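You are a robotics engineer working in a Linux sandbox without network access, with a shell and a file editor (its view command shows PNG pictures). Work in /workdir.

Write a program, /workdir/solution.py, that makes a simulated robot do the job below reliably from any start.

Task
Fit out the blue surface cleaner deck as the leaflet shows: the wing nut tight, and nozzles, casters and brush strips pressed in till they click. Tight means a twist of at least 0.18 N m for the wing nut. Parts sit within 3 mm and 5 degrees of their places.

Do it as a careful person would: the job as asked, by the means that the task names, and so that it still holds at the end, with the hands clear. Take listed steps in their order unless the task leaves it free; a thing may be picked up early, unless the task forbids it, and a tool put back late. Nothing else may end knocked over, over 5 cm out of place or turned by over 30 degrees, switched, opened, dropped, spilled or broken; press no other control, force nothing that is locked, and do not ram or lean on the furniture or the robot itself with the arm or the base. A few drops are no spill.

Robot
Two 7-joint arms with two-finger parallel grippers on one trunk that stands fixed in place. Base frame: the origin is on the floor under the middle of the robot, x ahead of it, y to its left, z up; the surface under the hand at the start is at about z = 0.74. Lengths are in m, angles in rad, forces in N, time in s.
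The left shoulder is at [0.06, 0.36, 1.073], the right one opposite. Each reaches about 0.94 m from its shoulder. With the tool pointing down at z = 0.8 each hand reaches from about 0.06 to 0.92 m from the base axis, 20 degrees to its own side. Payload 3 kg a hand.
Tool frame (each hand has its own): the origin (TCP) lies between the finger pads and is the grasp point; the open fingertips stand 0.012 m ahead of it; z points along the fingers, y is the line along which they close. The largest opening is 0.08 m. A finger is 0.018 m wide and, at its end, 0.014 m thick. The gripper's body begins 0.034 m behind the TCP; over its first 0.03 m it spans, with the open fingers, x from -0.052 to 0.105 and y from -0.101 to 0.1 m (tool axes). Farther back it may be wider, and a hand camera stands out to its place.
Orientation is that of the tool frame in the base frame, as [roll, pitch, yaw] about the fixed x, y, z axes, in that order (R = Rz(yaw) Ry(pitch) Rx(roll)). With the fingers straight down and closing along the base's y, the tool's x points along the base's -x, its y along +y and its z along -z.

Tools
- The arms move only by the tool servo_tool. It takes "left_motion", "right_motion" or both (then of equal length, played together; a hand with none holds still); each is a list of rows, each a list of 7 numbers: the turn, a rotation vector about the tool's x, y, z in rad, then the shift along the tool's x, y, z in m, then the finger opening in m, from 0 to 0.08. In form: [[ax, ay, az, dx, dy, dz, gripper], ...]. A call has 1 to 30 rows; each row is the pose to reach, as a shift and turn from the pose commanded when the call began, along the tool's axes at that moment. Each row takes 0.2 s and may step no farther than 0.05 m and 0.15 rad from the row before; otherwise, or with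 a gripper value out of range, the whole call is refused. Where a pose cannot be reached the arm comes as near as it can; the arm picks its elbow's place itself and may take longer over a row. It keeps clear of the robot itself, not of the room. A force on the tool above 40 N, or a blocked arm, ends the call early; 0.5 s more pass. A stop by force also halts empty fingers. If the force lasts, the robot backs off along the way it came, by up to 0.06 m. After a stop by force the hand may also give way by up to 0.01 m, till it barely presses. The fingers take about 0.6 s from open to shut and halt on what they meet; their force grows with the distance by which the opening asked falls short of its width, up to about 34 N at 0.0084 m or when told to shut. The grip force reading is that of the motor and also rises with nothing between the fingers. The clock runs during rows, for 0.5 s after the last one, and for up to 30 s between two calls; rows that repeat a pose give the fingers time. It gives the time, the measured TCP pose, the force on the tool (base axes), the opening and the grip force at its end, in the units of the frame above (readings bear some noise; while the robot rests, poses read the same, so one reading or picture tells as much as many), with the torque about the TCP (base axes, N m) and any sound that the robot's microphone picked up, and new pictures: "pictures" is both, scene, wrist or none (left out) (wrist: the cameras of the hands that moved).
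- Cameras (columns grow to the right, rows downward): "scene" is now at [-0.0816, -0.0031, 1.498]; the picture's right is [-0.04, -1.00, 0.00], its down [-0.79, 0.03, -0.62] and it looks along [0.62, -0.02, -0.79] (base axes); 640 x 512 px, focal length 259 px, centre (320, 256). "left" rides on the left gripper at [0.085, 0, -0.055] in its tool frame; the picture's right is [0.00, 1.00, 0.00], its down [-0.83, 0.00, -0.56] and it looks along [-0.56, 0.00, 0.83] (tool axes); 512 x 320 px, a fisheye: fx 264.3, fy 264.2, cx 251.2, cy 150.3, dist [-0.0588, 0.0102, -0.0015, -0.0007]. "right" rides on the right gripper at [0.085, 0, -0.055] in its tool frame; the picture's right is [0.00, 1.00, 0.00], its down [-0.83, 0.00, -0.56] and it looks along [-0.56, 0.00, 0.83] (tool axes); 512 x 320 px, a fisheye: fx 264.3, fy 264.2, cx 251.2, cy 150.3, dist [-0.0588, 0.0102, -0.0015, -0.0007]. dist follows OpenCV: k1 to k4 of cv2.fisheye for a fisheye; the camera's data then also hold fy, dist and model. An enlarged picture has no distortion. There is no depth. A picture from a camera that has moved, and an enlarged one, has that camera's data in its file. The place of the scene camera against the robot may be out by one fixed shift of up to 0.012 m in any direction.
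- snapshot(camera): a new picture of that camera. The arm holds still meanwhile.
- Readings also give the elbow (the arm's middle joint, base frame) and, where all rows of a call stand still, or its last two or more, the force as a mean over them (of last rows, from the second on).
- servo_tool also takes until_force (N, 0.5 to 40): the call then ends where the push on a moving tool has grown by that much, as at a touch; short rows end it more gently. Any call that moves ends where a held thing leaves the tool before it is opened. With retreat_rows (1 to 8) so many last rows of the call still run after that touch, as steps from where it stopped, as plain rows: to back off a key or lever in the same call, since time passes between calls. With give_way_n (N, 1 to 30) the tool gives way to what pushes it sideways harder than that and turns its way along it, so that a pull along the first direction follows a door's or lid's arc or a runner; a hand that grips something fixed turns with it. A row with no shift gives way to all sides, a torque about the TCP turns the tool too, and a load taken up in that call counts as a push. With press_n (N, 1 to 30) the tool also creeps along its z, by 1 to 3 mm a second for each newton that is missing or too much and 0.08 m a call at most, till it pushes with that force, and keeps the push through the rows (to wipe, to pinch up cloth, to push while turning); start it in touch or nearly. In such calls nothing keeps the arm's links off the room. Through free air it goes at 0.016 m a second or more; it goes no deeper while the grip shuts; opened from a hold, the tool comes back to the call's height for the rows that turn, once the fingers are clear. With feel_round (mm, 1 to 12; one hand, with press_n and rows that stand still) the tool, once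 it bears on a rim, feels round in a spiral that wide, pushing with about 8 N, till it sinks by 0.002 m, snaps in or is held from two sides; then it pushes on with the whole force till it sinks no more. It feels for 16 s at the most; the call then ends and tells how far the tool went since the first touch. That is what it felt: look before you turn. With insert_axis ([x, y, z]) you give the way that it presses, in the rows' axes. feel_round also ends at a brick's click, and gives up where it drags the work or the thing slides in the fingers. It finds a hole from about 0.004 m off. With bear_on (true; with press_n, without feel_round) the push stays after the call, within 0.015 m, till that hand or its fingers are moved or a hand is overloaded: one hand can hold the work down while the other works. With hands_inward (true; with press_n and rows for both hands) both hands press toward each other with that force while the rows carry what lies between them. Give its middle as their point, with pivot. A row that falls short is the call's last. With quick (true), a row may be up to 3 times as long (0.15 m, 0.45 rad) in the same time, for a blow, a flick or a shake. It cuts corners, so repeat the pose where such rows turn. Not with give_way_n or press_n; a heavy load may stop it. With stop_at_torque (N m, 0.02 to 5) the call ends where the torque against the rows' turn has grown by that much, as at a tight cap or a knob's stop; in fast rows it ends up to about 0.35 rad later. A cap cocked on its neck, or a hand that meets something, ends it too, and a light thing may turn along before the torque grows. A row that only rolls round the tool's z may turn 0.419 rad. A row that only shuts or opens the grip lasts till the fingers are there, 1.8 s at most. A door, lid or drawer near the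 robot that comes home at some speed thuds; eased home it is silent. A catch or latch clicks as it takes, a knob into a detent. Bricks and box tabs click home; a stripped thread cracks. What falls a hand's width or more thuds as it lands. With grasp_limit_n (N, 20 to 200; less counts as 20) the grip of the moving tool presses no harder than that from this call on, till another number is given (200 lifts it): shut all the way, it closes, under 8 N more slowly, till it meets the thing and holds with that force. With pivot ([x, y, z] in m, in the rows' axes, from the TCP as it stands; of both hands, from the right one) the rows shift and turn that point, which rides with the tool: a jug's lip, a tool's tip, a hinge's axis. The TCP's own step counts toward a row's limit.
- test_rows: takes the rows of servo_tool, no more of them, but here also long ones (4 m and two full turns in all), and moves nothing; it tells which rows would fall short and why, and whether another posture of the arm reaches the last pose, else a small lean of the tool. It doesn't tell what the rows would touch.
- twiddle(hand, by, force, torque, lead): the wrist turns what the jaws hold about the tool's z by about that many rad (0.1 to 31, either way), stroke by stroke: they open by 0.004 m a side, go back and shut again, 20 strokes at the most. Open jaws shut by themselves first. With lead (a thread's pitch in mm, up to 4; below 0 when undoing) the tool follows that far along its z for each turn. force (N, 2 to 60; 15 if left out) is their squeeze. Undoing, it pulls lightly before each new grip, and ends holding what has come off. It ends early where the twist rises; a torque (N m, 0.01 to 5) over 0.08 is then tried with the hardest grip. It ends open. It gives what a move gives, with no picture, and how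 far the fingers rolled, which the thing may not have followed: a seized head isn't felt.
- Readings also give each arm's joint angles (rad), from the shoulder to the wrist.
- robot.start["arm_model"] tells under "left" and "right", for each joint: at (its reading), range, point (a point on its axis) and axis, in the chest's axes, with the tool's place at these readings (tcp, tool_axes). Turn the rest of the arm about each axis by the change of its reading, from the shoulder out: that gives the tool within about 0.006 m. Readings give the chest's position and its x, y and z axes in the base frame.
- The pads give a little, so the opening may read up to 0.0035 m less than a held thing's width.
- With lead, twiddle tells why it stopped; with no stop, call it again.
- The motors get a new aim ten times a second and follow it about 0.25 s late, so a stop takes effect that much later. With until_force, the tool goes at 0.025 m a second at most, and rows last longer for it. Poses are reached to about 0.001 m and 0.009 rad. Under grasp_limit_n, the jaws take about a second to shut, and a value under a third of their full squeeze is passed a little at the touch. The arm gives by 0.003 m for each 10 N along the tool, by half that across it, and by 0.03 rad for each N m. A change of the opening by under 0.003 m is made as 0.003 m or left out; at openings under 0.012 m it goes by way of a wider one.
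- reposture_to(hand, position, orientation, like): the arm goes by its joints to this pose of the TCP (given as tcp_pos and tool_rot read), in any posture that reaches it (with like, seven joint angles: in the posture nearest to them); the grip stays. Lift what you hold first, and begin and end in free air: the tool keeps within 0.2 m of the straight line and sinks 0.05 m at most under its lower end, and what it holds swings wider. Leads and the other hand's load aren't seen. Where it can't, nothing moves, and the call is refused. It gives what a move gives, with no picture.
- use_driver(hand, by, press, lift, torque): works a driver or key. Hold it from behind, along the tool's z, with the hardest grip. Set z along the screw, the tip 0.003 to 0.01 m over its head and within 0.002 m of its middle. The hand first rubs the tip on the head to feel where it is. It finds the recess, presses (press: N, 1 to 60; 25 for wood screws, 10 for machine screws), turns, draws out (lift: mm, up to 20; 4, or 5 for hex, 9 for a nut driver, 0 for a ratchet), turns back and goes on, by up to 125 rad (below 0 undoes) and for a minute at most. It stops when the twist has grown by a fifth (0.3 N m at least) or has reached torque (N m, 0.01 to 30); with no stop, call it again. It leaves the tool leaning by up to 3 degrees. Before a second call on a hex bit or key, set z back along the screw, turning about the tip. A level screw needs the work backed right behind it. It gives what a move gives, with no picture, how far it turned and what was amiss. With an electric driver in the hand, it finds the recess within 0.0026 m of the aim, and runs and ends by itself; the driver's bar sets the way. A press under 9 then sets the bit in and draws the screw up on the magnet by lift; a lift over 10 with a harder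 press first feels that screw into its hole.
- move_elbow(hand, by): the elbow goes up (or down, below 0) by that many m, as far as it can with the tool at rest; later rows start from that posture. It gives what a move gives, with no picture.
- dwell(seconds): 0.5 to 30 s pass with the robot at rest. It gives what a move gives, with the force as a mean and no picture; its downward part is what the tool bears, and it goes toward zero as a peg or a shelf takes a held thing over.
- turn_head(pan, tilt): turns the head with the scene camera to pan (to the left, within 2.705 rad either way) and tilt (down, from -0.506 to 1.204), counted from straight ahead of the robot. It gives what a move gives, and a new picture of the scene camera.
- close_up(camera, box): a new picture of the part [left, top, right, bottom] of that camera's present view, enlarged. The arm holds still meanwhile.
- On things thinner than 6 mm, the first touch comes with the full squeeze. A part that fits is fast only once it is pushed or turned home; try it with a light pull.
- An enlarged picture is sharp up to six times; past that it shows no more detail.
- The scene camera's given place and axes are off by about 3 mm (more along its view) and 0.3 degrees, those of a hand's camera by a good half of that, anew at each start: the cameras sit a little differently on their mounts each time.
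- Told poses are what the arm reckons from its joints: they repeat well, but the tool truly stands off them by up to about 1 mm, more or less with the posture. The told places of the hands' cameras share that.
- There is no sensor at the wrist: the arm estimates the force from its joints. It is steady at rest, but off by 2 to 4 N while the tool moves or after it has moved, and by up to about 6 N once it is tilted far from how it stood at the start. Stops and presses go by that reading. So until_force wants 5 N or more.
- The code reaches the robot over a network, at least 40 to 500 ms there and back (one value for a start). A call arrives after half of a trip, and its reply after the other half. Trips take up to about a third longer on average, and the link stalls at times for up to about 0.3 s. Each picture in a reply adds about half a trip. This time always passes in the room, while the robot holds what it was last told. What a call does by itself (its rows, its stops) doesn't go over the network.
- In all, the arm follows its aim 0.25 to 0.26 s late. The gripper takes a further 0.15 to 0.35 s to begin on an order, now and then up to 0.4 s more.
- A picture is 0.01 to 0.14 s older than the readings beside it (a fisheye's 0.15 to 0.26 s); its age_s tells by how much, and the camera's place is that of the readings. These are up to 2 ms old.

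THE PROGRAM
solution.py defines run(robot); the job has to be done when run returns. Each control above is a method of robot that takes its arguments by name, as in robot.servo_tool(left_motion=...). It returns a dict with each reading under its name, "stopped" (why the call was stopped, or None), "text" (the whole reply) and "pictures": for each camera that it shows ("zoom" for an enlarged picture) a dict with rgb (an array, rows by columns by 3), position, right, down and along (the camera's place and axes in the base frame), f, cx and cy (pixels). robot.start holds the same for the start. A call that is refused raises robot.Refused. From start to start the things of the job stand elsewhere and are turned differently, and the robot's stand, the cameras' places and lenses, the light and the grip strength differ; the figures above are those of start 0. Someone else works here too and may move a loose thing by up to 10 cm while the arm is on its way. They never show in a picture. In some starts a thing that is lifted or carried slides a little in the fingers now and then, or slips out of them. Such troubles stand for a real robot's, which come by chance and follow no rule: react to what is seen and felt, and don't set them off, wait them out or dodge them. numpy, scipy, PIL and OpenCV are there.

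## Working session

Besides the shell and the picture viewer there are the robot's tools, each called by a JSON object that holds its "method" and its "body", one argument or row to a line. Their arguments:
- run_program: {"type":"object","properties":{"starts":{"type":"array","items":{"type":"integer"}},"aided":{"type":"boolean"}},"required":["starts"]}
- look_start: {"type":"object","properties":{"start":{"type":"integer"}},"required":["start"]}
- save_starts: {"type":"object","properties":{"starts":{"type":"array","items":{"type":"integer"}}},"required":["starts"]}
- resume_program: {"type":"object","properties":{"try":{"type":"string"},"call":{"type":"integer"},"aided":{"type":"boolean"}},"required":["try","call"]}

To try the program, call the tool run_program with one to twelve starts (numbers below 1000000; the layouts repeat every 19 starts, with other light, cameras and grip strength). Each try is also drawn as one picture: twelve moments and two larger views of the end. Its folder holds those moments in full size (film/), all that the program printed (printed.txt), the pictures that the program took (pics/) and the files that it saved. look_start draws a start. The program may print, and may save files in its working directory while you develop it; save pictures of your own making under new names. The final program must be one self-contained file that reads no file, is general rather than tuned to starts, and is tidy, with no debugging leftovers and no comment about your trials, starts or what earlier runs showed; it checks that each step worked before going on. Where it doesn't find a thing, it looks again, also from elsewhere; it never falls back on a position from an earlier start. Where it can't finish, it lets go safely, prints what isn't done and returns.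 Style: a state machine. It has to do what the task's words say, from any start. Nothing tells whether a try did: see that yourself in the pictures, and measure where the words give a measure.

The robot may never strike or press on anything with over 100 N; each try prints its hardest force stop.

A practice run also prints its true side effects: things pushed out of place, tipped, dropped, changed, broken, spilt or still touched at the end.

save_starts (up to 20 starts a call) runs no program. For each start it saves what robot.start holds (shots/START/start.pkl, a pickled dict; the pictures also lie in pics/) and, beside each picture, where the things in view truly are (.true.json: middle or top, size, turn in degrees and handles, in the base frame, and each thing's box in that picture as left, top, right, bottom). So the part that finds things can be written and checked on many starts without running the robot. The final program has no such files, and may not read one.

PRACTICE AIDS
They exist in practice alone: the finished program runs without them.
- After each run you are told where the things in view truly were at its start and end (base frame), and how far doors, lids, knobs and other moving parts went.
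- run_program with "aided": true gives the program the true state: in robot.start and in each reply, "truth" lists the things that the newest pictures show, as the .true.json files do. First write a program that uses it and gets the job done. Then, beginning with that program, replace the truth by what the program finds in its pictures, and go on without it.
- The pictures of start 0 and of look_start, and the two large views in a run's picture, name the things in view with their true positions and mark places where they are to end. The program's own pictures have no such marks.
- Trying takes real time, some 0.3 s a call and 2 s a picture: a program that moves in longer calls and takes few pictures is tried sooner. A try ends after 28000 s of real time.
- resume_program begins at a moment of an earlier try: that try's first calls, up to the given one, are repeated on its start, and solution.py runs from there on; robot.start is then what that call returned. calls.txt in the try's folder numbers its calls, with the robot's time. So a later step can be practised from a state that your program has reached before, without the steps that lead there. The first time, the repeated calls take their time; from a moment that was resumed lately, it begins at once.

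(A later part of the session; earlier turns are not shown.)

View /workdir/v/a.png

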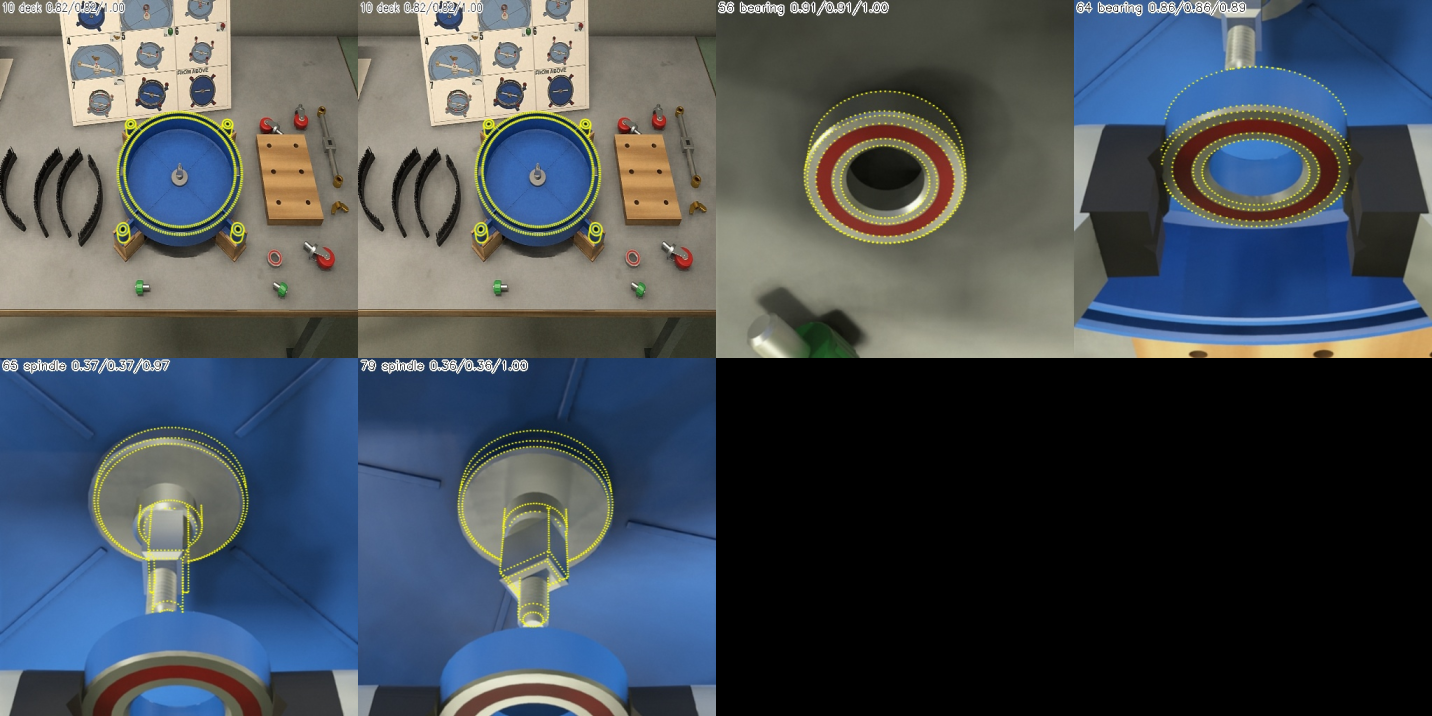

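```bash
cd /workdir/dev; cat p2_shapes.py p3_more.py
```

```text
# ---------------------------------------------------------------- the parts, as they sit when fitted (z up)

ALONG_X, ALONG_Y = turn(Y, np.pi / 2), turn(X, np.pi / 2)
STRIP_RADIUS, STRIP_HALF = 128, 43.9 * DEG


def bearing_shape():
    lines = [edge for r in (8.8, 10.3, 13.7) for edge in arc(r, 9) + arc(r, 0, (0, -1))]
    return Shape([Solid(lathe([(15.4, 0), (16, 0.6), (16, 8.4), (15.4, 9)]))], lines, paint=lathe([(12, 0), (12, 9)]))


def bar_shape():
    solids = [Solid(cuboid((-15, 15), (-13, 13), (0, 16))),
              Solid(carry(shift(z=8) @ ALONG_X, lathe([(6, -85), (6, 85)], 24)))]
    lines = []
    for side in (-1, 1):
        solids.append(Solid(lathe([(9.5, 0.5), (9.5, 18)]) + [92 * side, 0, 0], painted=True))
        lines += moved(shift(92 * side), arc(6.1, 18, pieces=24))
        for z, normal in ((16, Z), (0, -Z)):
            lines += line((-6.5, 4.7 * side, z), (6.5, 4.7 * side, z), normal)
            lines += line((6.5 * side, -4.7, z), (6.5 * side, 4.7, z), normal)
    return Shape(solids, lines, step=1.5)


def nut_shape():
    wing = np.array([(6, 1.5), (12.2, 2.5), (20, 13), (19.1, 20), (13.3, 20), (6, 9.6)])
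    solids = [Solid(plate(wing * [side, 1], (-2.2, 2.2)), painted=True) for side in (-1, 1)]
    hub = Solid(lathe([(7, 0), (7.5, 0.5), (7.5, 10.5), (7, 11)]), painted=True)
    return Shape([hub] + solids, arc(4.2, 11, pieces=18) + arc(4.2, 0, (0, -1), pieces=18), step=0.7, spacing=2)


def nozzle_shape():
    return Shape([Solid(lathe([(10.6, 0), (10.6, 12), (8.4, 14)]), painted=True),
                  Solid(lathe([(3.5, -13), (4.5, -12), (4.5, 0.5)], 24)),
                  Solid(lathe([(4.2, 13), (4.2, 14.5)], 24))], step=0.7, spacing=2)


def caster_shape():
    hub = shift(5, 0, 29) @ ALONG_Y
    cheek = [(-10.4, 5), (10.4, 5), (11, 32), (5, 36), (-1, 32)]
    return Shape([Solid(carry(hub, lathe([(15.4, -8), (18, -6), (18, 6), (15.4, 8)], 48)), painted=True),
                  Solid(lathe([(12.4, 0), (13, 0.6), (13, 6.1), (12.4, 6.7)])),
                  Solid(lathe([(4, -18), (5, -17), (5, 0.5)], 24)),
                  Solid(plate(cheek, (9.5, 11.7))), Solid(plate(cheek, (-11.7, -9.5)))])


def strip_solids(hides):
    """A strip's origin is the centre of its curve, at the level of its foot; its middle lies on +x."""
    angles = np.linspace(-STRIP_HALF, STRIP_HALF, 13)
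    return [Solid([(STRIP_RADIUS + r) * heading(a) + z * Z for r in radii for a in ends for z in zs], True, False, hides)
            for radii, zs in (((-3.7, 4), (0, 15.6)), ((-2.5, 2.5), (15.6, 36))) for ends in zip(angles, angles[1:])]


def strip_shape():
    """The edges that show from afar, against the bench."""
    inner, outer, lines = STRIP_RADIUS - 4, STRIP_RADIUS + 4, []
    for radius, side in ((inner, -1), (outer, 1)):
        lines += arc(radius, 0.3, (side, 0), (0, 1), (-STRIP_HALF, STRIP_HALF), 60)
    for side in (-1, 1):
        way, normal = heading(side * STRIP_HALF), heading(side * (STRIP_HALF + np.pi / 2))
        lines += line(inner * way + 0.3 * Z, outer * way + 0.3 * Z, normal, Z)
        for radius in (inner, outer):
            lines += line(radius * way + Z, radius * way + 17 * Z, Z)
    return Shape(strip_solids(False), lines, step=2, spacing=3)


def backing_shape():
    """The edges of a strip's backing, as they show from close by."""
    lines = []
    for side, end in itertools.product((-1, 1), (-1, 1)):
        way, normal = heading(end * STRIP_HALF), heading(end * (STRIP_HALF + np.pi / 2))
        radius, z = STRIP_RADIUS + 4 * side, 7.8 + 7.8 * end
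        lines += arc(radius, z, (side, 0), span=(-STRIP_HALF, STRIP_HALF), pieces=60)
        lines += line(radius * way, radius * way + 15.6 * Z, unit(normal + side * way)) * 3
        lines += line(radius * way + 15.6 * Z, STRIP_RADIUS * way + 15.6 * Z, Z) * 3
        lines += line(radius * way, STRIP_RADIUS * way, normal) * 3
    return Shape(strip_solids(True), lines, step=1.5, spacing=3)


# ---------------------------------------------------------------- the deck and what stands round it

RIM, SOCKET_TOP, SOCKET_RADIUS, DECK_FLOOR = 80, 66, 165, 46
LUGS = [turn(Z, a * DEG) for a in (45, 135, 225, 315)]


def rim_lines():
    return [edge for r in (119.6, 122.3, 133.6, 136.2) for edge in arc(r, RIM, pieces=180)]


def groove_shape():
    """The rim with its groove, which ribs divide into one quarter for each strip."""
    ribs = [edge for lug in LUGS for side in (-1, 1)
            for edge in moved(lug, line((123.6, 1.5 * side, RIM - 2), (132.2, 1.5 * side, RIM - 2), Z, side * Y))]
    return Shape([Solid(lathe([(136, 42), (136, DECK_FLOOR)]), drawn=False)], rim_lines() + ribs * 6, step=2)


def socket_solid(pose):
    return Solid(carry(pose, lathe([(12, 43), (12, SOCKET_TOP)])))


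def spindle_solids():
    return [Solid(lathe([(19, DECK_FLOOR), (19, 51), (18, 52)])),
            Solid(lathe([(7.5, 51), (7.5, 59.7), (6.2, 61)])),
            Solid(np.vstack([cuboid((-6, 6), (-4.2, 4.2), (60, 75.8)), cuboid((-4.8, 4.8), (-3, 3), (77,))])),
            Solid(lathe([(3, 76), (3, 87.6), (2, 89)], 24))]


def deck_shape():
    """The origin is on the bench under the spindle; x is the long side of the spindle's key."""
    lugs = [lug @ shift(SOCKET_RADIUS) for lug in LUGS]
    lines = rim_lines() + [edge for lug in lugs for edge in moved(lug, arc(6.1, SOCKET_TOP, pieces=18))]
    solids = [socket_solid(lug) for lug in lugs]
    solids.append(Solid(lathe([(136, 42), (136, DECK_FLOOR)], 72), painted=True, drawn=False))
    for a in np.arange(36) * 10 * DEG:
        wall = [r * heading(a + d) + z * Z for r in (119, 136.8) for d in (0, 10 * DEG) for z in (42, RIM)]
        solids.append(Solid(wall, drawn=False))
    solids += [Solid(carry(lug, cuboid((135, 155), (-3, 3), (42, 63))), drawn=False) for lug in LUGS]
    return Shape(solids, lines, step=4, spacing=4, bulk=solids + spindle_solids())


def cradle_shape():
    """The cross and the four posts on which the deck rests, with the deck's shade."""
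    solids = [Solid(carry(lug, cuboid(*box)), drawn=False) for lug in LUGS
              for box in (((123, 177), (-18, 18), (0, 42)), ((0, 180), (-21, 21), (0, 4)))]
    return Shape(solids + [Solid(lathe([(142, 0), (142, 0.5)]), drawn=False, hides=False)], spacing=4, bulk=solids)


BLOCK_HOLES = [(x, y) for x in (-30, 30) for y in (-68, 0, 68)]


def block_shape():
    holes = [edge for x, y in BLOCK_HOLES for edge in moved(shift(x, y), arc(5.3, 22, dark=(-1, 0), pieces=12))]
    return Shape([Solid(cuboid((-60, 60), (-100, 100), (0, 22)), painted=True)], holes, step=4, spacing=4)


def leaflet_shape():
    """The origin is the middle of the panel's foot; it leans back along x."""
    panel = Solid(plate([(0, 2), (3, 0), (152, 263), (149, 265)], (-210, 210)), painted=True)
    prop = Solid(plate([(0, 0), (190, 0), (95, 160)], (-210, 210)), drawn=False, hides=False)
    return Shape([panel], step=8, spacing=8, bulk=[panel, prop])


def stand_shape():
    """A white foot with a steel pin in it, which belongs to another kit on the bench."""
    foot = Solid(lathe([(24, 0), (24, 14.5)]), painted=True, drawn=False)
    return Shape([foot], arc(24, 14.5), step=2, spacing=4, bulk=[foot, Solid(lathe([(9, 0), (9, 80)]))])


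SHAPES = {"bearing": bearing_shape(), "bar": bar_shape(), "nut": nut_shape(), "nozzle": nozzle_shape(),
          "caster": caster_shape(), "strip": strip_shape(), "block": block_shape(), "deck": deck_shape(),
          "leaflet": leaflet_shape(), "backing": backing_shape(), "groove": groove_shape(),
          "cradle": cradle_shape(), "spindle": Shape(spindle_solids(), step=0.8),
          "socket": Shape([socket_solid(np.eye(4))], arc(6.1, SOCKET_TOP, pieces=18), step=0.7),
          "bar end": Shape([Solid(lathe([(9.5, 0.5), (9.5, 18)]))], arc(6.1, 18, pieces=18), step=0.7),
          "stand": stand_shape()}


# ---------------------------------------------------------------- telling things by colour and outline

GRIP_LEEWAY = [0.03, 0.1, 0.05, 3 * MM, 0.5 * MM, 3 * MM]


def resting(shape, down):
    """The shape as it rests on the side that faces about that way, with its lowest point at z = 0."""
    planes = ConvexHull(shape.corners).equations
    climb = planes[:, :3] @ unit(down)
    depth = -(planes[:, :3] @ shape.cloud.mean(axis=0) + planes[:, 3])
    pose = swing(planes[(climb / depth).argmax(), :3], -Z)
    return shift(z=-carry(pose, shape.corners)[:, 2].min()) @ pose


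def look_up(maps, layers, pixels):
    """Values from maps that have an empty border of one pixel."""
    at = np.clip(np.round(pixels).astype(int) + 1, 0, np.array(maps.shape[:0:-1]) - 1)
    return maps[layers, at[..., 1], at[..., 0]]


class Looks:
    """How a kind of thing shows: a patch of colour with an area in a range (mm2) round a mark.

    It rests on one of the sides that are listed, the likely ones first; None stands for upright as drawn.
    It looks the same again after a turn by period.  Grain is the size of the finest detail that tells,
    and least is the merit from which on a fit counts.
    """

    def __init__(self, kind, colour, mark, areas, sides, grain, least, period=360):
        self.shape, self.colour, self.mark, self.least = SHAPES[kind], colour, np.array(mark) * MM, least
        self.areas, self.grain, self.period = np.array(areas) * MM ** 2, grain * MM, period * DEG
        self.rests = [[np.eye(4) if down is None else resting(self.shape, down) for down in group] for group in sides]

    def paint_share(self, pose, view):
        """How much of the thing's paint shows where it should, and how many spots of it should show."""
        spots = carry(pose, self.shape.paint[~self.shape.hidden(self.shape.paint, carry(inverse(pose), view.eye))])
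        pixels = np.round(view.project(spots[view.shows(spots, self.shape)])).astype(int)
        near = cv2.dilate(view.masks[self.colour].astype(np.uint8), np.ones((3, 3)))
        return near[pixels[:, 1], pixels[:, 0]].sum() / max(len(pixels), 1), len(pixels)

    def evidence(self, view, grain):
        """Maps of where an edge of each of eight directions, or else the paint, lies within grain pixels."""
        dx, dy = view.slope(grain / 3)
        most = (dx * dx + dy * dy).argmax(axis=2)[..., None]
        dx, dy = (np.take_along_axis(d, most, axis=2)[..., 0] for d in (dx, dy))
        steep, way = np.hypot(dx, dy), np.arctan2(dy, dx)
        maps = [np.minimum(steep / 22, 1) * (steep > 8) * (np.abs(np.cos(way - k * np.pi / 8)) > 0.93) for k in range(8)]
        reach = cv2.getStructuringElement(cv2.MORPH_ELLIPSE, (2 * int(grain / 2) + 1,) * 2)
        maps = [cv2.dilate(m.astype(np.float32), reach) for m in maps] + [view.masks[self.colour]]
        return np.pad(np.array(maps, np.float32) * ~view.covered(self.shape), ((0, 0), (1, 1), (1, 1)))

    def witnesses(self, view, pose):
        """Points on the thing's edges and paint that face the view, the map of evidence for each, and its weight."""
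        shape, eye = self.shape, carry(inverse(pose), view.eye)
        shown, paint = shape.visible(eye), shape.paint[~shape.hidden(shape.paint, eye)]
        shown = shown[::len(shown) // 150 + 1]
        points = carry(pose, shape.points[shown])
        along = view.project(points + shape.along[shown] @ pose[:3, :3].T * 1e-4) - view.project(points)
        ways = np.round(np.arctan2(along[:, 1], along[:, 0]) * 8 / np.pi + 4).astype(int) % 8
        counts = [len(shown), len(paint)]
        return (np.vstack([points, carry(pose, paint)]), np.append(ways, np.full(len(paint), 8)),
                np.repeat([2, 1] / np.maximum(counts, 1), counts))

    def guesses(self, view, pixel, floor, rests, slack):
        """Poses on that floor with the mark within slack of the pixel, the most promising first."""
        shape, found = self.shape, []
        scale = view.scale(view.on_level(pixel, floor))
        grain = max(self.grain * scale, 2)
        maps = self.evidence(view, grain)
        steps = np.arange(-np.ceil(slack * scale / grain), np.ceil(slack * scale / grain) + 1) * grain
        shifts = cuboid(steps, steps, (0,))[:, :2]
        turns = int(self.period * norm(shape.corners - self.mark).max() * scale / grain / 1.5) + 1
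        for rest, yaw in itertools.product(rests, np.arange(turns) * self.period / turns):
            pose = shift(z=floor) @ turn(Z, yaw) @ rest
            mark = carry(pose, self.mark)
            pose = shift(*view.on_level(pixel, mark[2]) - mark) @ pose
            points, layers, weights = self.witnesses(view, pose)
            merit = look_up(maps, layers, view.project(points) + shifts[:, None]) @ weights
            pose = shift(*view.on_level(pixel + shifts[merit.argmax()], mark[2]) - carry(pose, self.mark)) @ pose
            found.append((merit.max(), pose))
        return [pose for _, pose in sorted(found, key=lambda guess: -guess[0])]

    def settle(self, guess, views, slack):
        """The fit of a thing that rests on something level, and its merit."""
        reaches = [reach for reach in (24, 12, 6, 3, 1.5, 0.8) if 0.3 * self.grain <= reach * MM <= 1.5 * slack]
        tilt = 0.3 * MM / self.shape.radius
        fit = Fit(self.shape, guess, views, [tilt, tilt, slack / self.shape.radius, slack, slack, 0.2 * MM], reaches)
        paint = max(self.paint_share(fit.pose, view)[0] for view in views)
        fit.merit = fit.score * min(0.6 + 0.6 * paint, 1) * min(fit.seen / 0.5, 1)
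        return fit

    def polish(self, fit, views):
        """Tries for a better fit from the pose found, and from slightly turned ones."""
        centre = carry(fit.pose, self.shape.centre)
        for way in (0, 1, -1):
            guess = turn_about(centre, Z * way * self.grain / self.shape.radius) @ fit.pose
            fit = max(fit, self.settle(guess, views, self.grain), key=lambda fit: fit.merit)
        return fit

    def search(self, view, pixel, floors, slack):
        """The best fit of the thing with its mark within slack of the pixel."""
        best = None
        for rests in self.rests:
            for floor in floors:
                tried = []
                for guess in self.guesses(view, pixel, floor, rests, slack):
                    if len(tried) < 3 or len(tried) < 6 and all(gap_between(guess, other)[1] > 0.3 for other in tried):
                        tried.append(guess)
                fit = max((self.settle(guess, [view], 2 * self.grain) for guess in tried), key=lambda fit: fit.merit)
                fit = self.polish(fit, [view])
                best = fit if best is None or fit.merit > best.merit else best
            if best.merit > 0.55:
                break
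        return best

    def ranked(self, views, poses, shifts, grain, screened=True):
        """The poses, each with the best of these shifts, in the order of the evidence that the views give for them."""
        maps, found = [self.evidence(view, grain * view.scale(poses[0][:3, 3])) for view in views], []
        for pose in poses:
            votes = 0
            for view, evidence in zip(views, maps):
                points, layers, weights = self.witnesses(view, pose)
                weights = weights * view.shows(points, self.shape) if screened else weights
                votes = votes + look_up(evidence, layers, view.project(points + shifts[:, None])) @ weights
            found.append((votes.max(), shift(*shifts[votes.argmax()]) @ pose))
        return [pose for _, pose in sorted(found, key=lambda guess: -guess[0])]

    def in_grip(self, views, tool, held):
        """The fit of a thing that was last known at held in the tool's frame, and may have slid between the pads."""
        shape, grain = self.shape, 0.6 * self.grain
        first = best = Fit(shape, tool @ held, views, GRIP_LEEWAY, (3, 1.5, 0.8, 0.6), tool)
        steps = np.arange(-7, 8) * grain
        shifts = cuboid(steps, (0,), steps) @ tool[:3, :3].T
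        for spins_tried in ((0,), (-15, 15, -30, 30))[:1 + (shape.radius < 0.06)]:
            if best.score > 0.62:
                break
            poses = [tool @ turn(Y, pitch) @ held @ turn(Z, spin * DEG)
                     for pitch, spin in itertools.product(np.arange(-16, 17) * grain / shape.radius, spins_tried)]
            guesses = self.ranked(views, poses, shifts, grain)[:20]
            guesses += [tool @ shift(*slid) @ held for slid in cuboid(steps[1::2], (0,), steps[1::2]) if 0 in spins_tried]
            for guess in guesses:
                fit = Fit(shape, guess, views, GRIP_LEEWAY, (2, 1.5, 0.8, 0.6), tool)
                if fit.score * min(fit.seen / max(first.seen, 0.01), 1) > best.score + (0.1 if best is first else 0):
                    best = fit
        return best

    def curve_in_grip(self, views, tool, held):
        """The same for a strip, which slides along its curve.  The deck's rim has that curve too, and is painted over."""
        shape, grain, plain = self.shape, 0.6 * self.grain, [view.without_blue() for view in views]
        first = Fit(shape, tool @ held, views, GRIP_LEEWAY, (3, 1.5, 0.8, 0.6), tool)

        def moved(fit):
            return norm(carry(fit.pose, shape.corners) - carry(tool @ held, shape.corners)).mean()

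        def merit(fit):
            dark = min(1, *(self.paint_share(fit.pose, view)[0] / 0.85 for view in plain))
            return fit.score * min(fit.seen / max(first.seen, 0.01), 1) * dark ** 2 - 12 * moved(fit)

        poses = [tool @ turn(Y, pitch * grain / shape.radius) @ held @ turn(Z, along * grain / (STRIP_RADIUS * MM))
                 for pitch, along in itertools.product(range(-16, 17), range(-15, 16))]
        guesses = self.ranked(plain, poses, np.arange(-7, 8)[:, None] * grain * tool[:3, 2], 2 * grain)[:40]
        guesses += [tool @ shift(*slid * MM) @ held for slid in cuboid((0, -3, 3), (0,), (0, -3, 3))]
        for count, reaches, seen in ((50, (4, 2, 1.5), plain), (24, (2, 1.5, 0.8), plain), (10, (1, 0.8, 0.6), views)):
            fits = sorted((Fit(shape, guess, seen, GRIP_LEEWAY, reaches, tool) for guess in guesses[:count]), key=merit)
            guesses = [fit.pose for fit in fits[::-1]]
        best = max(first, fits[-1], key=merit)
        best.pose = blend(tool @ held, best.pose, 0.6 if moved(best) < 4.5 * MM else 1)
        return best

    def tumble(self, views, strange):
        """Poses of any tilt whose paint lies on its colour in the views, and covers the strange pixels of it."""
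        chance, middle = np.random.default_rng(0), self.shape.paint.mean(axis=0)
        paint, clues, seeds = chance.permutation(self.shape.paint)[:48] - middle, [], []
        for view, mask in zip(views, strange):
            if mask.any():
                pixels, scale = np.argwhere(mask)[:, ::-1], view.scale(view.on_level(view.size / 2, TABLE))
                far = cv2.distanceTransform(np.uint8(~view.masks[self.colour]), cv2.DIST_L2, 3) / scale
                clues.append((view, np.pad(np.minimum(far, 0.008) - 0.008, 1)[None], chance.choice(pixels, 32), scale))
                seeds.append(view.on_level(chance.choice(pixels, 3000), TABLE + chance.uniform(0, 0.13, (3000, 1))))
        if len(clues) < 2:
            return []

        def misfit(rots, middles):
            points, total = paint @ np.swapaxes(rots, 1, 2) + middles[:, None], 0
            for view, far, targets, scale in clues:
                pixels = view.project(points)
                apart = cdist(targets, pixels.reshape(-1, 2)).reshape(len(targets), len(rots), -1).min(axis=2) / scale
                total = total + look_up(far, 0, pixels).mean(axis=1) + np.clip(apart, 1.5 * self.grain, 0.02).mean(axis=0)
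            return total + 3 * np.maximum(TABLE - points[..., 2].min(axis=1), 0)

        rots = Rotation.random(3000 * len(seeds), chance).as_matrix()
        middles = np.concatenate(seeds) - spun(rots, chance.choice(paint, len(rots)))
        misfits = misfit(rots, middles)
        for spread in np.geomspace(0.012, 0.0008, 120):
            best = np.argsort(misfits)[:max(int(0.86 * len(rots)), 100)]
            rots, middles, misfits = rots[best], middles[best], misfits[best]
            turns, shifts = spread * chance.standard_normal((2, len(rots), 3)) * chance.random((2, len(rots), 1))
            trial = Rotation.from_rotvec(1.5 * turns / norm(paint).max()).as_matrix() @ rots, middles + shifts
            misses = misfit(*trial)
            better = misses < misfits
            rots[better], middles[better], misfits[better] = trial[0][better], trial[1][better], misses[better]
        return [frame(rots[k], middles[k] - rots[k] @ middle) for k in np.argsort(misfits)]

    def anyhow(self, views, strange, possible):
        """The best fit of the thing in any possible pose to views from several sides."""
        shape, guesses, fits = self.shape, self.tumble(views, strange), []
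        if guesses and shape.radius < 0.06:
            middle, steps = carry(guesses[0], shape.paint.mean(axis=0)), self.grain * np.arange(-1.5, 2) * 1.3
            poses = [turn_about(middle, rotvec) @ guesses[0] for rotvec in Rotation.random(2500, 0).as_rotvec()]
            poses = self.ranked(views, poses, cuboid(steps, steps, steps), 1.5 * self.grain, False)
            guesses = guesses[:30] + list(itertools.islice(filter(possible, poses), 70))
        leeway = [0.3 if shape.radius < 0.06 else 0.1] * 3 + [4 * MM] * 3
        for count, reaches in ((100, (4, 2.5, 1.5)), (30, (4, 2.5, 1.5)), (12, (2.5, 1.5, 1))):
            fits = [Fit(shape, guess, views, leeway, reaches) for guess in guesses[:count]]
            for fit in fits:
                paint = np.median([self.paint_share(fit.pose, view)[0] for view in views])
                fit.merit = fit.score * min(0.4 + paint, 1) * np.sqrt(fit.seen)
            fits = sorted((fit for fit in fits if possible(fit.pose)), key=lambda fit: -fit.merit)
            guesses = [fit.pose for fit in fits]
        return fits[0] if fits else None

    def spill(self, pose, view):
        """How much of the thing's surroundings has its colour too."""
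        around = view.outline(self.shape, pose, 3 * self.grain) & ~view.outline(self.shape, pose, self.grain)
        around &= ~view.covered(self.shape)
        return view.masks[self.colour][around].sum() / max(around.sum(), 1)


LOOKS = {kind: Looks(kind, *rest) for kind, *rest in (
    ("bearing", "red", (0, 0, 9), (25, 600), [[-Z]], 2, 0.38, 0),
    ("caster", "red", (5, 0, 31), (150, 3000), [[Y, -Y], [None, X, -X]], 2.5, 0.39),
    ("nozzle", "green", (0, 0, 7), (50, 1000), [[X], [None, Z, X - Z / 2]], 2, 0.39),
    ("nut", "brass", (0, 0, 9), (25, 900), [[Y, Y + X / 3, Y - X / 3], [-Z, Z]], 2, 0.39),
    ("bar", "brass", (92, 0, 12), (25, 700), [[-Z], [Z, Y]], 3, 0.31),
    ("strip", "black", (115, 0, 16), (500, 16000), [[-Z], [Z, X, -X]], 4, 0.75),
    ("backing", "black", (115, 0, 16), (500, 16000), [], 2.5, 0.4),
    ("block", "wood", (0, 0, 22), (6000, 45000), [[-Z]], 5, 0.5, 180),
    ("deck", "blue", (0, 0, 55), (30000, 120000), [[None]], 4, 0.3, 90),
    ("stand", "bright", (0, 0, 14), (250, 3200), [[None]], 3, 0.7, 0),
    ("leaflet", "white", (78, 0, 135), (40000, 300000), [[None]], 10, 0.5))}


def close_looks(kind):
    return LOOKS["backing" if kind == "strip" else kind]
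```

```bash
cd /workdir/dev; cat p8_bench.py
```

```text
# ---------------------------------------------------------------- what is known of the bench

PARTS = {"bearing": 1, "bar": 1, "nut": 1, "nozzle": 2, "caster": 4, "strip": 4}
LOOK_ALIKES = (("block",), ("strip",), ("caster", "bearing"), ("bar", "nut"), ("nozzle",))


def symmetric_turns(period):
    return [turn(Z, k * period * DEG) for k in range(360 // period)]


class Bench:
    """The things on the bench, as far as the pictures have shown them."""

    def __init__(self, rig):
        self.rig, self.things, self.deck, self.cradle = rig, [], None, None
        self.hints, self.footprint = [], []

    @property
    def holder(self):
        """The hand that holds the deck aside, if one does."""
        return next((hand for hand, load in self.rig.loads.items() if load.thing is self.deck), None)

    @property
    def middle(self):
        """The point of the bench under the spindle of the deck in its cradle."""
        return self.cradle.pose[:3, 3]

    @property
    def assembly(self):
        return [self.deck] + [thing for thing in self.things if thing.fitted]

    def every(self, *kinds):
        return [thing for thing in self.things if thing.kind in kinds]

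    def loose(self, *kinds):
        return [thing for thing in self.every(*kinds or PARTS) if not thing.fitted]

    def lacks(self, *kinds):
        return any(len(self.every(kind)) < PARTS.get(kind, 1) for kind in kinds)

    def add(self, kind, pose):
        thing = Thing(kind, pose)
        self.things.append(thing)
        self.footprint += [thing.centre[:2]] if kind in PARTS else list(carry(pose, thing.shape.corners)[:, :2])
        return thing

    def forget(self, thing):
        if thing in self.things:
            self.things.remove(thing)

    def room(self, *but):
        clouds = [thing.cloud() for thing in self.things if thing not in but]
        return Room(TABLE, clouds + (self.rig.clouds(self.holder) if self.holder else []))

    def bare_room(self):
        """The room with no loose parts in it, and with the deck in its cradle."""
        home = self.cradle.pose @ inverse(self.deck.pose)
        return Room(TABLE, [thing.cloud() for thing in self.things if thing.kind not in ("deck", *PARTS)]
                    + [carry(home, thing.cloud()) for thing in self.assembly])

    def move_deck(self, pose):
        change = pose @ inverse(self.deck.pose)
        for thing in self.assembly:
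            thing.pose = change @ thing.pose

    def overhang(self, cloud):
        """How far points that lie lower than the deck reach in under it."""
        return 0.137 - norm((cloud - self.middle)[:, :2]).min() if cloud[:, 2].mean() < TABLE + 0.04 else -np.inf

    def view(self, hand, point, radius, *but):
        """An enlarged picture; it knows what stands in the way."""
        view = self.rig.look(hand, point, radius)
        view.screens = self.rig.screens() + [(thing.shape, thing.pose) for thing in self.things if thing not in but
                                             and (thing.fitted or thing.kind in ("deck", "cradle", "block", "leaflet"))]
        return view

    def head_view(self, picture, point, radius):
        whole = View(picture, camera_pose(picture))
        zoom = self.rig.enlarge("scene", whole.project(point), radius * whole.scale(point) * np.array([1, 0.8]))
        return View(zoom, whole.pose, self.rig.screens())

    def find_deck(self, pan, tilt):
        """Finds the deck roughly with the head's camera, and the leaflets that stand in a row behind it."""
        picture = self.rig.call("turn_head", pan=pan, tilt=tilt)["pictures"]["scene"]
        whole, looks = View(picture, camera_pose(picture)), LOOKS["deck"]
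        for pixel, area in whole.blobs(looks.colour, TABLE + looks.mark[2]):
            point = whole.on_level(pixel, TABLE + looks.mark[2])
            if not self.deck and looks.areas[0] / 2 < area < looks.areas[1] and norm(point[:2]) < 1.1:
                view = self.head_view(picture, point, 0.4)
                fit = looks.search(view, view.project(point), [TABLE], 0.06)
                if fit.merit > looks.least:
                    self.deck, self.cradle = self.add("deck", fit.pose), self.add("cradle", fit.pose)
        for aside in (0, 0.66) if self.deck else ():
            point = self.deck.pose[:3, 3] + [0.29, aside, LOOKS["leaflet"].mark[2]]
            view = self.head_view(picture, point, 0.48)
            fit = LOOKS["leaflet"].search(view, view.project(point), [TABLE], 0.14)
            if fit.merit > LOOKS["leaflet"].least:
                self.add("leaflet", fit.pose)

    def refit(self, thing, views, slack):
        """Fits a known thing anew, and tells whether it showed well enough for that."""
        looks = LOOKS[thing.kind]
        fit = looks.settle(thing.pose, views, slack)
        if fit.merit > looks.least:
            thing.pose = fit.pose
        return fit.merit > looks.least

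    def confirm(self, hand, thing):
        """Fits a loose part anew from close by, unless the deck hides it; tells whether it may still be there."""
        standing = thing.pose[2, 2] > 0.995 and thing.pose[2, 3] < TABLE + 4 * MM
        looks = LOOKS[thing.kind] if standing else close_looks(thing.kind)
        view = self.view(hand, thing.centre, min(thing.shape.radius, 0.1) + 0.02)
        if view.shows(thing.cloud()[::7], thing.shape).mean() < 0.25:
            return True
        fit, pixel = looks.settle(thing.pose, [view], 6 * MM), view.project(carry(thing.pose, looks.mark))
        if fit.merit < 0.75 and thing.shape.radius < 0.06:
            other = looks.search(view, pixel, self.floors(view, pixel), 0.01)
            fit = other if other.merit > fit.merit + 0.08 else fit
        paint = looks.paint_share(fit.pose, view)[0]
        if fit.score < min(0.48 - 0.23 * paint, 0.35) or paint < 0.2:
            return False
        thing.pose = fit.pose
        return True

    def measure_deck(self, hand):
        """Fits the deck from above.  Its x is to be the long side of the key, and points to the right if it can."""
        deck, looks = self.deck, LOOKS["deck"]
        view = self.view(hand, deck.centre, 0.21)
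        fit = looks.search(view, view.project(carry(deck.pose, looks.mark)), [TABLE], 0.03)
        if fit.merit < looks.least:
            raise Setback("the deck does not show from above")
        poses = sorted((fit.pose @ quarter for quarter in symmetric_turns(90)), key=lambda pose: pose[1, 0])
        view = self.view(hand, carry(fit.pose, (0, 0, 0.07)), 0.04, deck)
        fits = [Fit(SHAPES["spindle"], pose, [view], [0.002] * 3 + [3 * MM, 3 * MM, 0.3 * MM], (4, 2, 1, 0.5))
                for pose in poses[:2]]
        deck.pose = self.cradle.pose = poses[int(fits[1].score > fits[0].score + 0.05)]

    def follow_deck(self, views):
        """Fits the deck, however it leans and is turned, near where it was let go: first its rim, then its lugs."""
        deck, looks = self.deck, LOOKS["deck"]

        def best(guesses, *reaches):
            fits = (Fit(deck.shape, guess, views, [0.2] * 3 + [0.03] * 3, (*reaches, 3, 1.5, 1)) for guess in guesses)
            return max(fits, key=lambda fit: fit.score)

        guesses = [shift(*offset) @ deck.pose for offset in cuboid((0, -0.03, 0.03), (0, -0.03, 0.03), (0, -0.04))]
        guesses += [looks.search(view, view.project(carry(deck.pose, looks.mark)), [TABLE + 0.015], 0.1).pose for view in views]
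        pose = best(guesses + [best(guesses, 24, 12, 6).pose]).pose
        pose = pose @ turn(Z, yaw_of(inverse(pose) @ deck.pose))
        fit = best(pose @ turn(Z, yaw * DEG) for yaw in np.arange(-45, 45, 1.5))
        if fit.score < 0.3:
            raise Setback("the deck does not show where it was let go")
        self.move_deck(fit.pose)

    def cradled(self):
        distance, angle = gap_between(self.deck.pose, self.cradle.pose)
        return distance < 6 * MM and angle < 2 * DEG and abs(self.deck.pose[2, 3] - TABLE) < 2.2 * MM

    def floors(self, view, pixel):
        """The heights of what a thing at that pixel may rest on."""
        floors = [TABLE]
        for thing in self.every("block", "deck"):
            height, half = (22, (70, 110)) if thing.kind == "block" else (DECK_FLOOR, (120, 120))
            local = carry(inverse(thing.pose), view.on_level(pixel, TABLE + (height + 12) * MM))
            if np.all(np.abs(local[:2]) < np.array(half) * MM):
                floors.append(TABLE + height * MM)
        return floors

    def has_room(self, kind, pose):
        """Whether a thing at that pose leaves the deck and the other things their room."""
        cloud = carry(pose, SHAPES[kind].cloud[::len(SHAPES[kind].cloud) // 300 + 1])
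        heights = cloud[norm((cloud - self.middle)[:, :2]) < 0.119, 2] - TABLE - DECK_FLOOR * MM
        if cloud[:, 2].min() < TABLE - 4 * MM or heights.min(initial=0) < -4 * MM and heights.max() > 2 * MM:
            return False
        for thing in self.things:
            if norm(thing.centre - cloud[0]) < thing.shape.radius + 0.2:
                local = carry(inverse(thing.pose), cloud)
                depth = 1.5 * MM * (-1 if thing.kind == kind else 1)
                inside = np.any([solid.holds(local, depth) for solid in thing.shape.solids], axis=0)
                if inside.mean() > (0.2 if thing.kind in ("block", kind) else 0.04):
                    return False
        return True

    def plausible(self, kind, fit):
        looks = LOOKS[kind]
        if fit.merit < looks.least or fit.seen < (0.7 if looks.shape.radius > 0.06 else 0.4):
            return False
        return self.has_room(kind, fit.pose) and (kind != "strip" or looks.spill(fit.pose, fit.matches[0].view) < 0.2)

    def identify(self, hand, wide, pixel, kinds):
        """Tells what a patch of colour belongs to, from enlarged pictures of it."""
        point, floors, found = wide.on_level(pixel, TABLE + 0.015), self.floors(wide, pixel), []
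        close = self.view(hand, point, 0.055) if kinds[-1] in ("bearing", "nut", "nozzle") else None
        for kind in kinds:
            looks, shape = LOOKS[kind], SHAPES[kind]
            if shape.radius < 0.06:
                fit = looks.search(close, close.project(point), floors, 0.016)
            else:
                fit = looks.search(wide, pixel, floors, 0.012 if close else 0.06)
                if fit.merit > 0.7 * looks.least:
                    view = self.view(hand, carry(fit.pose, shape.centre), shape.radius + 0.025)
                    view.known = wide.known
                    fit = looks.search(view, view.project(carry(fit.pose, looks.mark)), floors, 0.012 if close else 0.035)
            if self.plausible(kind, fit):
                found.append((fit.merit - looks.least, kind, fit.pose))
            elif fit.merit > 0.7 * looks.least and all(norm(point - hint) > 0.06 for hint in self.hints):
                self.hints.append(point)
        if found:
            self.add(*max(found, key=lambda option: option[0])[1:])

    def peer(self, hand, point, kind):
        """Looks for a part by its outline alone, for in deep shade its colour does not show."""
        view = self.view(hand, point, 0.1)
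        fit = LOOKS[kind].search(view, view.project(point), [TABLE], 0.08)
        if self.plausible(kind, fit):
            self.add(kind, fit.pose)

    def explained(self, view, colour):
        """The pixels of the hands, and of the known things that bear a colour."""
        known = [(thing.shape, thing.pose) for thing in self.things if thing.kind == "leaflet" or colour == "bright"
                 or thing.kind in LOOKS and LOOKS[thing.kind].colour == colour]
        return np.any([view.outline(shape, pose, 7 * MM) for shape, pose in known + self.rig.screens()], axis=0)

    def unexplained(self, view, colour, areas):
        """The middle pixels of the patches of a colour that belong to nothing known."""
        skip = self.explained(view, colour)
        for thing in self.every("deck", "cradle", "block") if colour == "black" else ():
            skip |= view.outline(thing.shape, thing.pose, 12 * MM)
        for pixel, area in view.blobs(colour, TABLE + 0.015, skip):
            point = view.on_level(pixel, TABLE + 0.015)
            if areas[0] < area < areas[1] and np.all(np.abs(point - self.middle - 0.05 * X)[:2] < (0.3, 0.6)):
                yield pixel

    def stray(self, kind, views):
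        """The fit of a part that lies anyhow, if views from several sides show one."""
        looks = close_looks(kind)
        strange = [view.masks[looks.colour] & ~self.explained(view, looks.colour) for view in views]
        strange = [cv2.morphologyEx(np.uint8(mask), cv2.MORPH_OPEN, np.ones((2, 2))) > 0 for mask in strange]
        fit = looks.anyhow(views, strange, lambda pose: self.has_room(kind, pose))
        if fit and kind == "bearing" and fit.pose[2, 2] < 0:
            fit.pose = fit.pose @ turn_about(looks.shape.centre, np.pi * X)
        return fit

    def notice(self, hand):
        """Brings the list of things up to date with all that a hand camera shows."""
        wide = self.view(hand, carry(self.rig.camera(hand), 0.3 * Z), 1)
        for leaflet in self.every("leaflet"):
            self.refit(leaflet, [wide], 0.016)
        for thing in self.loose(*PARTS, "block"):
            share, count = LOOKS[thing.kind].paint_share(thing.pose, wide)
            if count > len(thing.shape.paint) / 4 and share < 0.1:
                looks = LOOKS[thing.kind]
                fit = looks.settle(thing.pose, [self.view(hand, thing.centre, thing.shape.radius + 0.03)], 6 * MM)
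                if fit.seen > 0.7 and fit.merit < 0.7 * looks.least:
                    self.forget(thing)
        for kinds in LOOK_ALIKES:
            tried = []
            areas = min(LOOKS[kind].areas[0] for kind in kinds), max(LOOKS[kind].areas[1] for kind in kinds)
            while len(tried) < 12 and self.lacks(*kinds):
                wide.known = [(thing.shape, thing.pose) for thing in self.things]
                fresh = [pixel for pixel in self.unexplained(wide, LOOKS[kinds[0]].colour, areas)
                         if all(norm(pixel - old) > 6 for old in tried)]
                if not fresh:
                    break
                tried.append(fresh[0])
                self.identify(hand, wide, fresh[0], kinds)
        for pixel in self.unexplained(wide, "bright", LOOKS["stand"].areas):
            self.try_bright(hand, wide, pixel)

    def try_bright(self, hand, wide, pixel):
        """Tells whether a bright patch is the stand, or the bearing, whose thin red ring may not show from afar."""
        if self.lacks("stand"):
            fit = LOOKS["stand"].search(wide, pixel, [TABLE], 0.012)
            if self.plausible("stand", fit):
                self.add("stand", fit.pose)
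        if self.lacks("bearing") and LOOKS["bearing"].search(wide, pixel, self.floors(wide, pixel), 0.008).score > 0.4:
            self.identify(hand, wide, pixel, ("bearing",))

    def free_spots(self, hand, away):
        """Places on the bench, among the things that were found on it, the roomiest and handiest first."""
        hull = ConvexHull(self.footprint)
        grid = cuboid(*(np.arange(low, high, 0.01) for low, high in zip(hull.min_bound, hull.max_bound)), (TABLE,))
        grid = grid[(grid[:, :2] @ hull.equations[:, :2].T + hull.equations[:, 2]).max(axis=1) < -0.015]
        room = np.min([cKDTree(thing.cloud()[:, :2]).query(grid[:, :2])[0] - 0.02 * (thing.kind in ("deck", "leaflet"))
                       for thing in self.things + [Thing("deck", self.cradle.pose)]], axis=0)
        merit = (np.minimum(room, 0.08) - 0.08 * norm(grid - [0.5, 0.15 * self.rig.arms[hand].side, TABLE])
                 + np.minimum(norm(grid - away), 0.1))
        spots = []
        for spot in grid[np.argsort(-merit)]:
            if len(spots) < 80 and all(norm(spot - other) > (0.05 if len(spots) < 16 else 0.025) for other in spots):
                spots.append(spot)
        return spots


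# ---------------------------------------------------------------- getting about

GATE = TABLE + 0.24


class Pilot:
    """Takes a hand and its load from place to place, clear of everything.

    It keeps a list of the poses at which a hand has failed, so that they are not planned again.
    """

    def __init__(self, rig, bench):
        self.rig, self.bench, self.failed = rig, bench, []

    def meeting_point(self):
        return [np.clip(self.bench.middle[0] - 0.06, 0.45, 0.56), 0, GATE]

    def room(self, hand):
        return Room(TABLE, [thing.cloud() for thing in self.bench.things] + self.rig.clouds(OTHER[hand]))

    def clearance(self, hand, room, tool):
        clearance, load = room.hand_room(tool, self.rig.width(hand)), self.rig.loads.get(hand)
        if load:
            cloud = carry(tool @ inverse(load.grip.pose), load.thing.shape.cloud[::4])
            clearance = min(clearance, room.gap(cloud) - 2 * MM, cloud[:, 2].min() - TABLE)
        return clearance

    def follow(self, hand, room, start, joints, goal, margin=-0.02):
        """The posture at the end of the straight way to the goal, if that is clear and within reach."""
        distance, angle = gap_between(start, goal)
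        count = int(max(distance / 0.02, angle / 0.15)) + 1
        least = min(self.clearance(hand, room, start), self.clearance(hand, room, goal), 7 * MM) - 1.5 * MM
        for k in range(1, count + 1):
            tool = blend(start, goal, k / count)
            (joints,), (reached,) = self.rig.arms[hand].track(joints[None], tool, margin)
            if not reached or self.clearance(hand, room, tool) < least:
                return None
        return joints

    def gates(self, hand, room, pose, joints, margin=-0.02):
        """Ways from the pose out into free air: the poses on the way, and the posture at the last one."""
        home = unit((self.rig.arms[hand].shoulder - pose[:3, 3]) * [1, 1, 0])
        for higher, back, pull in itertools.product((0, 0.08), (0, 0.08), (0, 0.06, 0.13, 0.22)):
            corner = backed(pose, back)
            gate = shift(*pull * home) @ raised(corner, max(GATE - corner[2, 3], 0) + higher)
            posture = self.follow(hand, room, pose, joints, corner, margin)
            if posture is not None and self.clearance(hand, room, gate) > 0.018:
                posture = self.follow(hand, room, corner, posture, gate, margin)
                if posture is not None:
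                    yield [corner, gate][not back:], posture

    def swing_clear(self, hand, room, start, end):
        """Whether the arm can go from one posture to the other by its joints."""
        arm, other = self.rig.arms[hand], OTHER[hand]
        postures = np.linspace(start, end, int(np.abs(end - start).max() / 0.07) + 3)
        tools = arm.chain(postures)[2]
        apart = cKDTree(link_points(self.rig.arms[other], self.rig.joints(other))).query(link_points(arm, postures))[0]
        return (tools[:, 2, 3].min() > GATE - 0.07 and apart.min() > min(2 * LINK_RADIUS, apart[[0, -1]].min() - 0.01)
                and room.arm_clear(arm, postures[1:-1]).all()
                and all(self.clearance(hand, room, tool) > 0.012 for tool in tools))

    def vias(self, hand, start, end):
        """Easy postures high over the bench, ever farther from the middle of the direct way."""
        arm, spread = self.rig.arms[hand], np.linspace(0.15, 1, 4000)[:, None]
        postures = (start + end) / 2 + spread * np.random.default_rng(0).standard_normal((len(spread), 7))
        offset = arm.chain(postures)[2][:, :3, 3] - [0.5, 0.1 * arm.side, GATE + 0.12]
        good = np.all(np.abs(offset) < (0.2, 0.45, 0.12), axis=1) & (arm.room(postures) > 0.2) & (arm.strain(postures) < 2)
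        return postures[good][:60]

    def rest(self, hand):
        """The pose and posture in which an arm waits, out of the other's way."""
        arm = self.rig.arms[hand]
        pose = shift(0.3, 0.68 * arm.side, TABLE + 0.34) @ DOWN
        postures = arm.postures(pose)
        return pose, postures[arm.strain(postures).argmin()]

    def travel(self, hand, pose, joints):
        if OTHER[hand] not in self.rig.loads:
            self.park(OTHER[hand])
        self.failed.append((hand, pose))
        self.go(hand, pose, joints)
        self.failed.pop()

    def go(self, hand, pose, joints):
        rig, arm = self.rig, self.rig.arms[hand]
        room, here, now = self.room(hand), rig.tool(hand), rig.joints(hand)
        if gap_between(here, pose)[0] < 0.15:
            posture = self.follow(hand, room, here, now, pose)
            if posture is not None and np.abs(posture - joints).max() < 0.5:
                return rig.glide(hand, pose)
        outs = list(self.gates(hand, room, here, now)) or list(self.gates(hand, room, here, now, -0.6))
        ins = list(self.gates(hand, room, pose, joints))
        pairs = sorted(itertools.product(range(len(outs)), range(len(ins))), key=sum)
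        routes = itertools.chain(((a, b, []) for a, b in pairs[:30]),
                                 ((a, b, [via]) for a, b in pairs[:3] for via in self.vias(hand, outs[a][1], ins[b][1])))
        for a, b, vias in routes:
            (way_out, first), (way_in, last) = outs[a], ins[b]
            postures = [first, *vias, last]
            if all(self.swing_clear(hand, room, *ends) for ends in zip(postures, postures[1:])):
                if gap_between(here, way_out[-1])[0] > 5 * MM:
                    rig.glide(hand, *way_out)
                for via in vias:
                    rig.swing_to(hand, arm.chain(via)[2], via)
                rig.swing_to(hand, way_in[-1], last)
                return rig.glide(hand, *way_in[-2::-1], pose)
        raise Setback(f"the {hand} arm finds no clear way")

    def park(self, hand):
        pose, joints = self.rest(hand)
        if gap_between(self.rig.tool(hand), pose)[0] > 0.03:
            self.go(hand, pose, joints)

    def aim(self, point, eye):
        """Brings the camera of a free hand to about that eye, looking at the point; tells which hand it is."""
        rig, room, options = self.rig, self.bench.room(), []
        for pull in (0, 0.1, 0.2):
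            for hand in (hand for hand in HANDS if hand not in rig.loads):
                arm = rig.arms[hand]
                at = eye + pull * unit((arm.shoulder - eye) * [1, 1, 0])
                for roll in symmetric_turns(30):
                    tool = shift(*at) @ swing(-Z, unit(point - at)) @ roll @ DOWN @ inverse(rig.mount[hand])
                    postures = arm.postures(tool)
                    if len(postures) and room.hand_room(tool, OPEN) > 0.012:
                        costs = arm.strain(postures) + 0.05 * np.sum((postures - rig.joints(hand)) ** 2, axis=1)
                        costs += 99 * ~room.arm_clear(arm, postures) - 1.5 * arm.side * (point - self.bench.middle)[1]
                        options.append((costs.min(), hand, tool, postures[costs.argmin()]))
            for cost, hand, tool, joints in sorted(options, key=lambda option: option[0])[:1]:
                if cost < 8:
                    self.travel(hand, tool, joints)
                    if rig.opening[hand] < OPEN:
                        rig.stay(hand, opening=OPEN)
                    return hand
        return None
```

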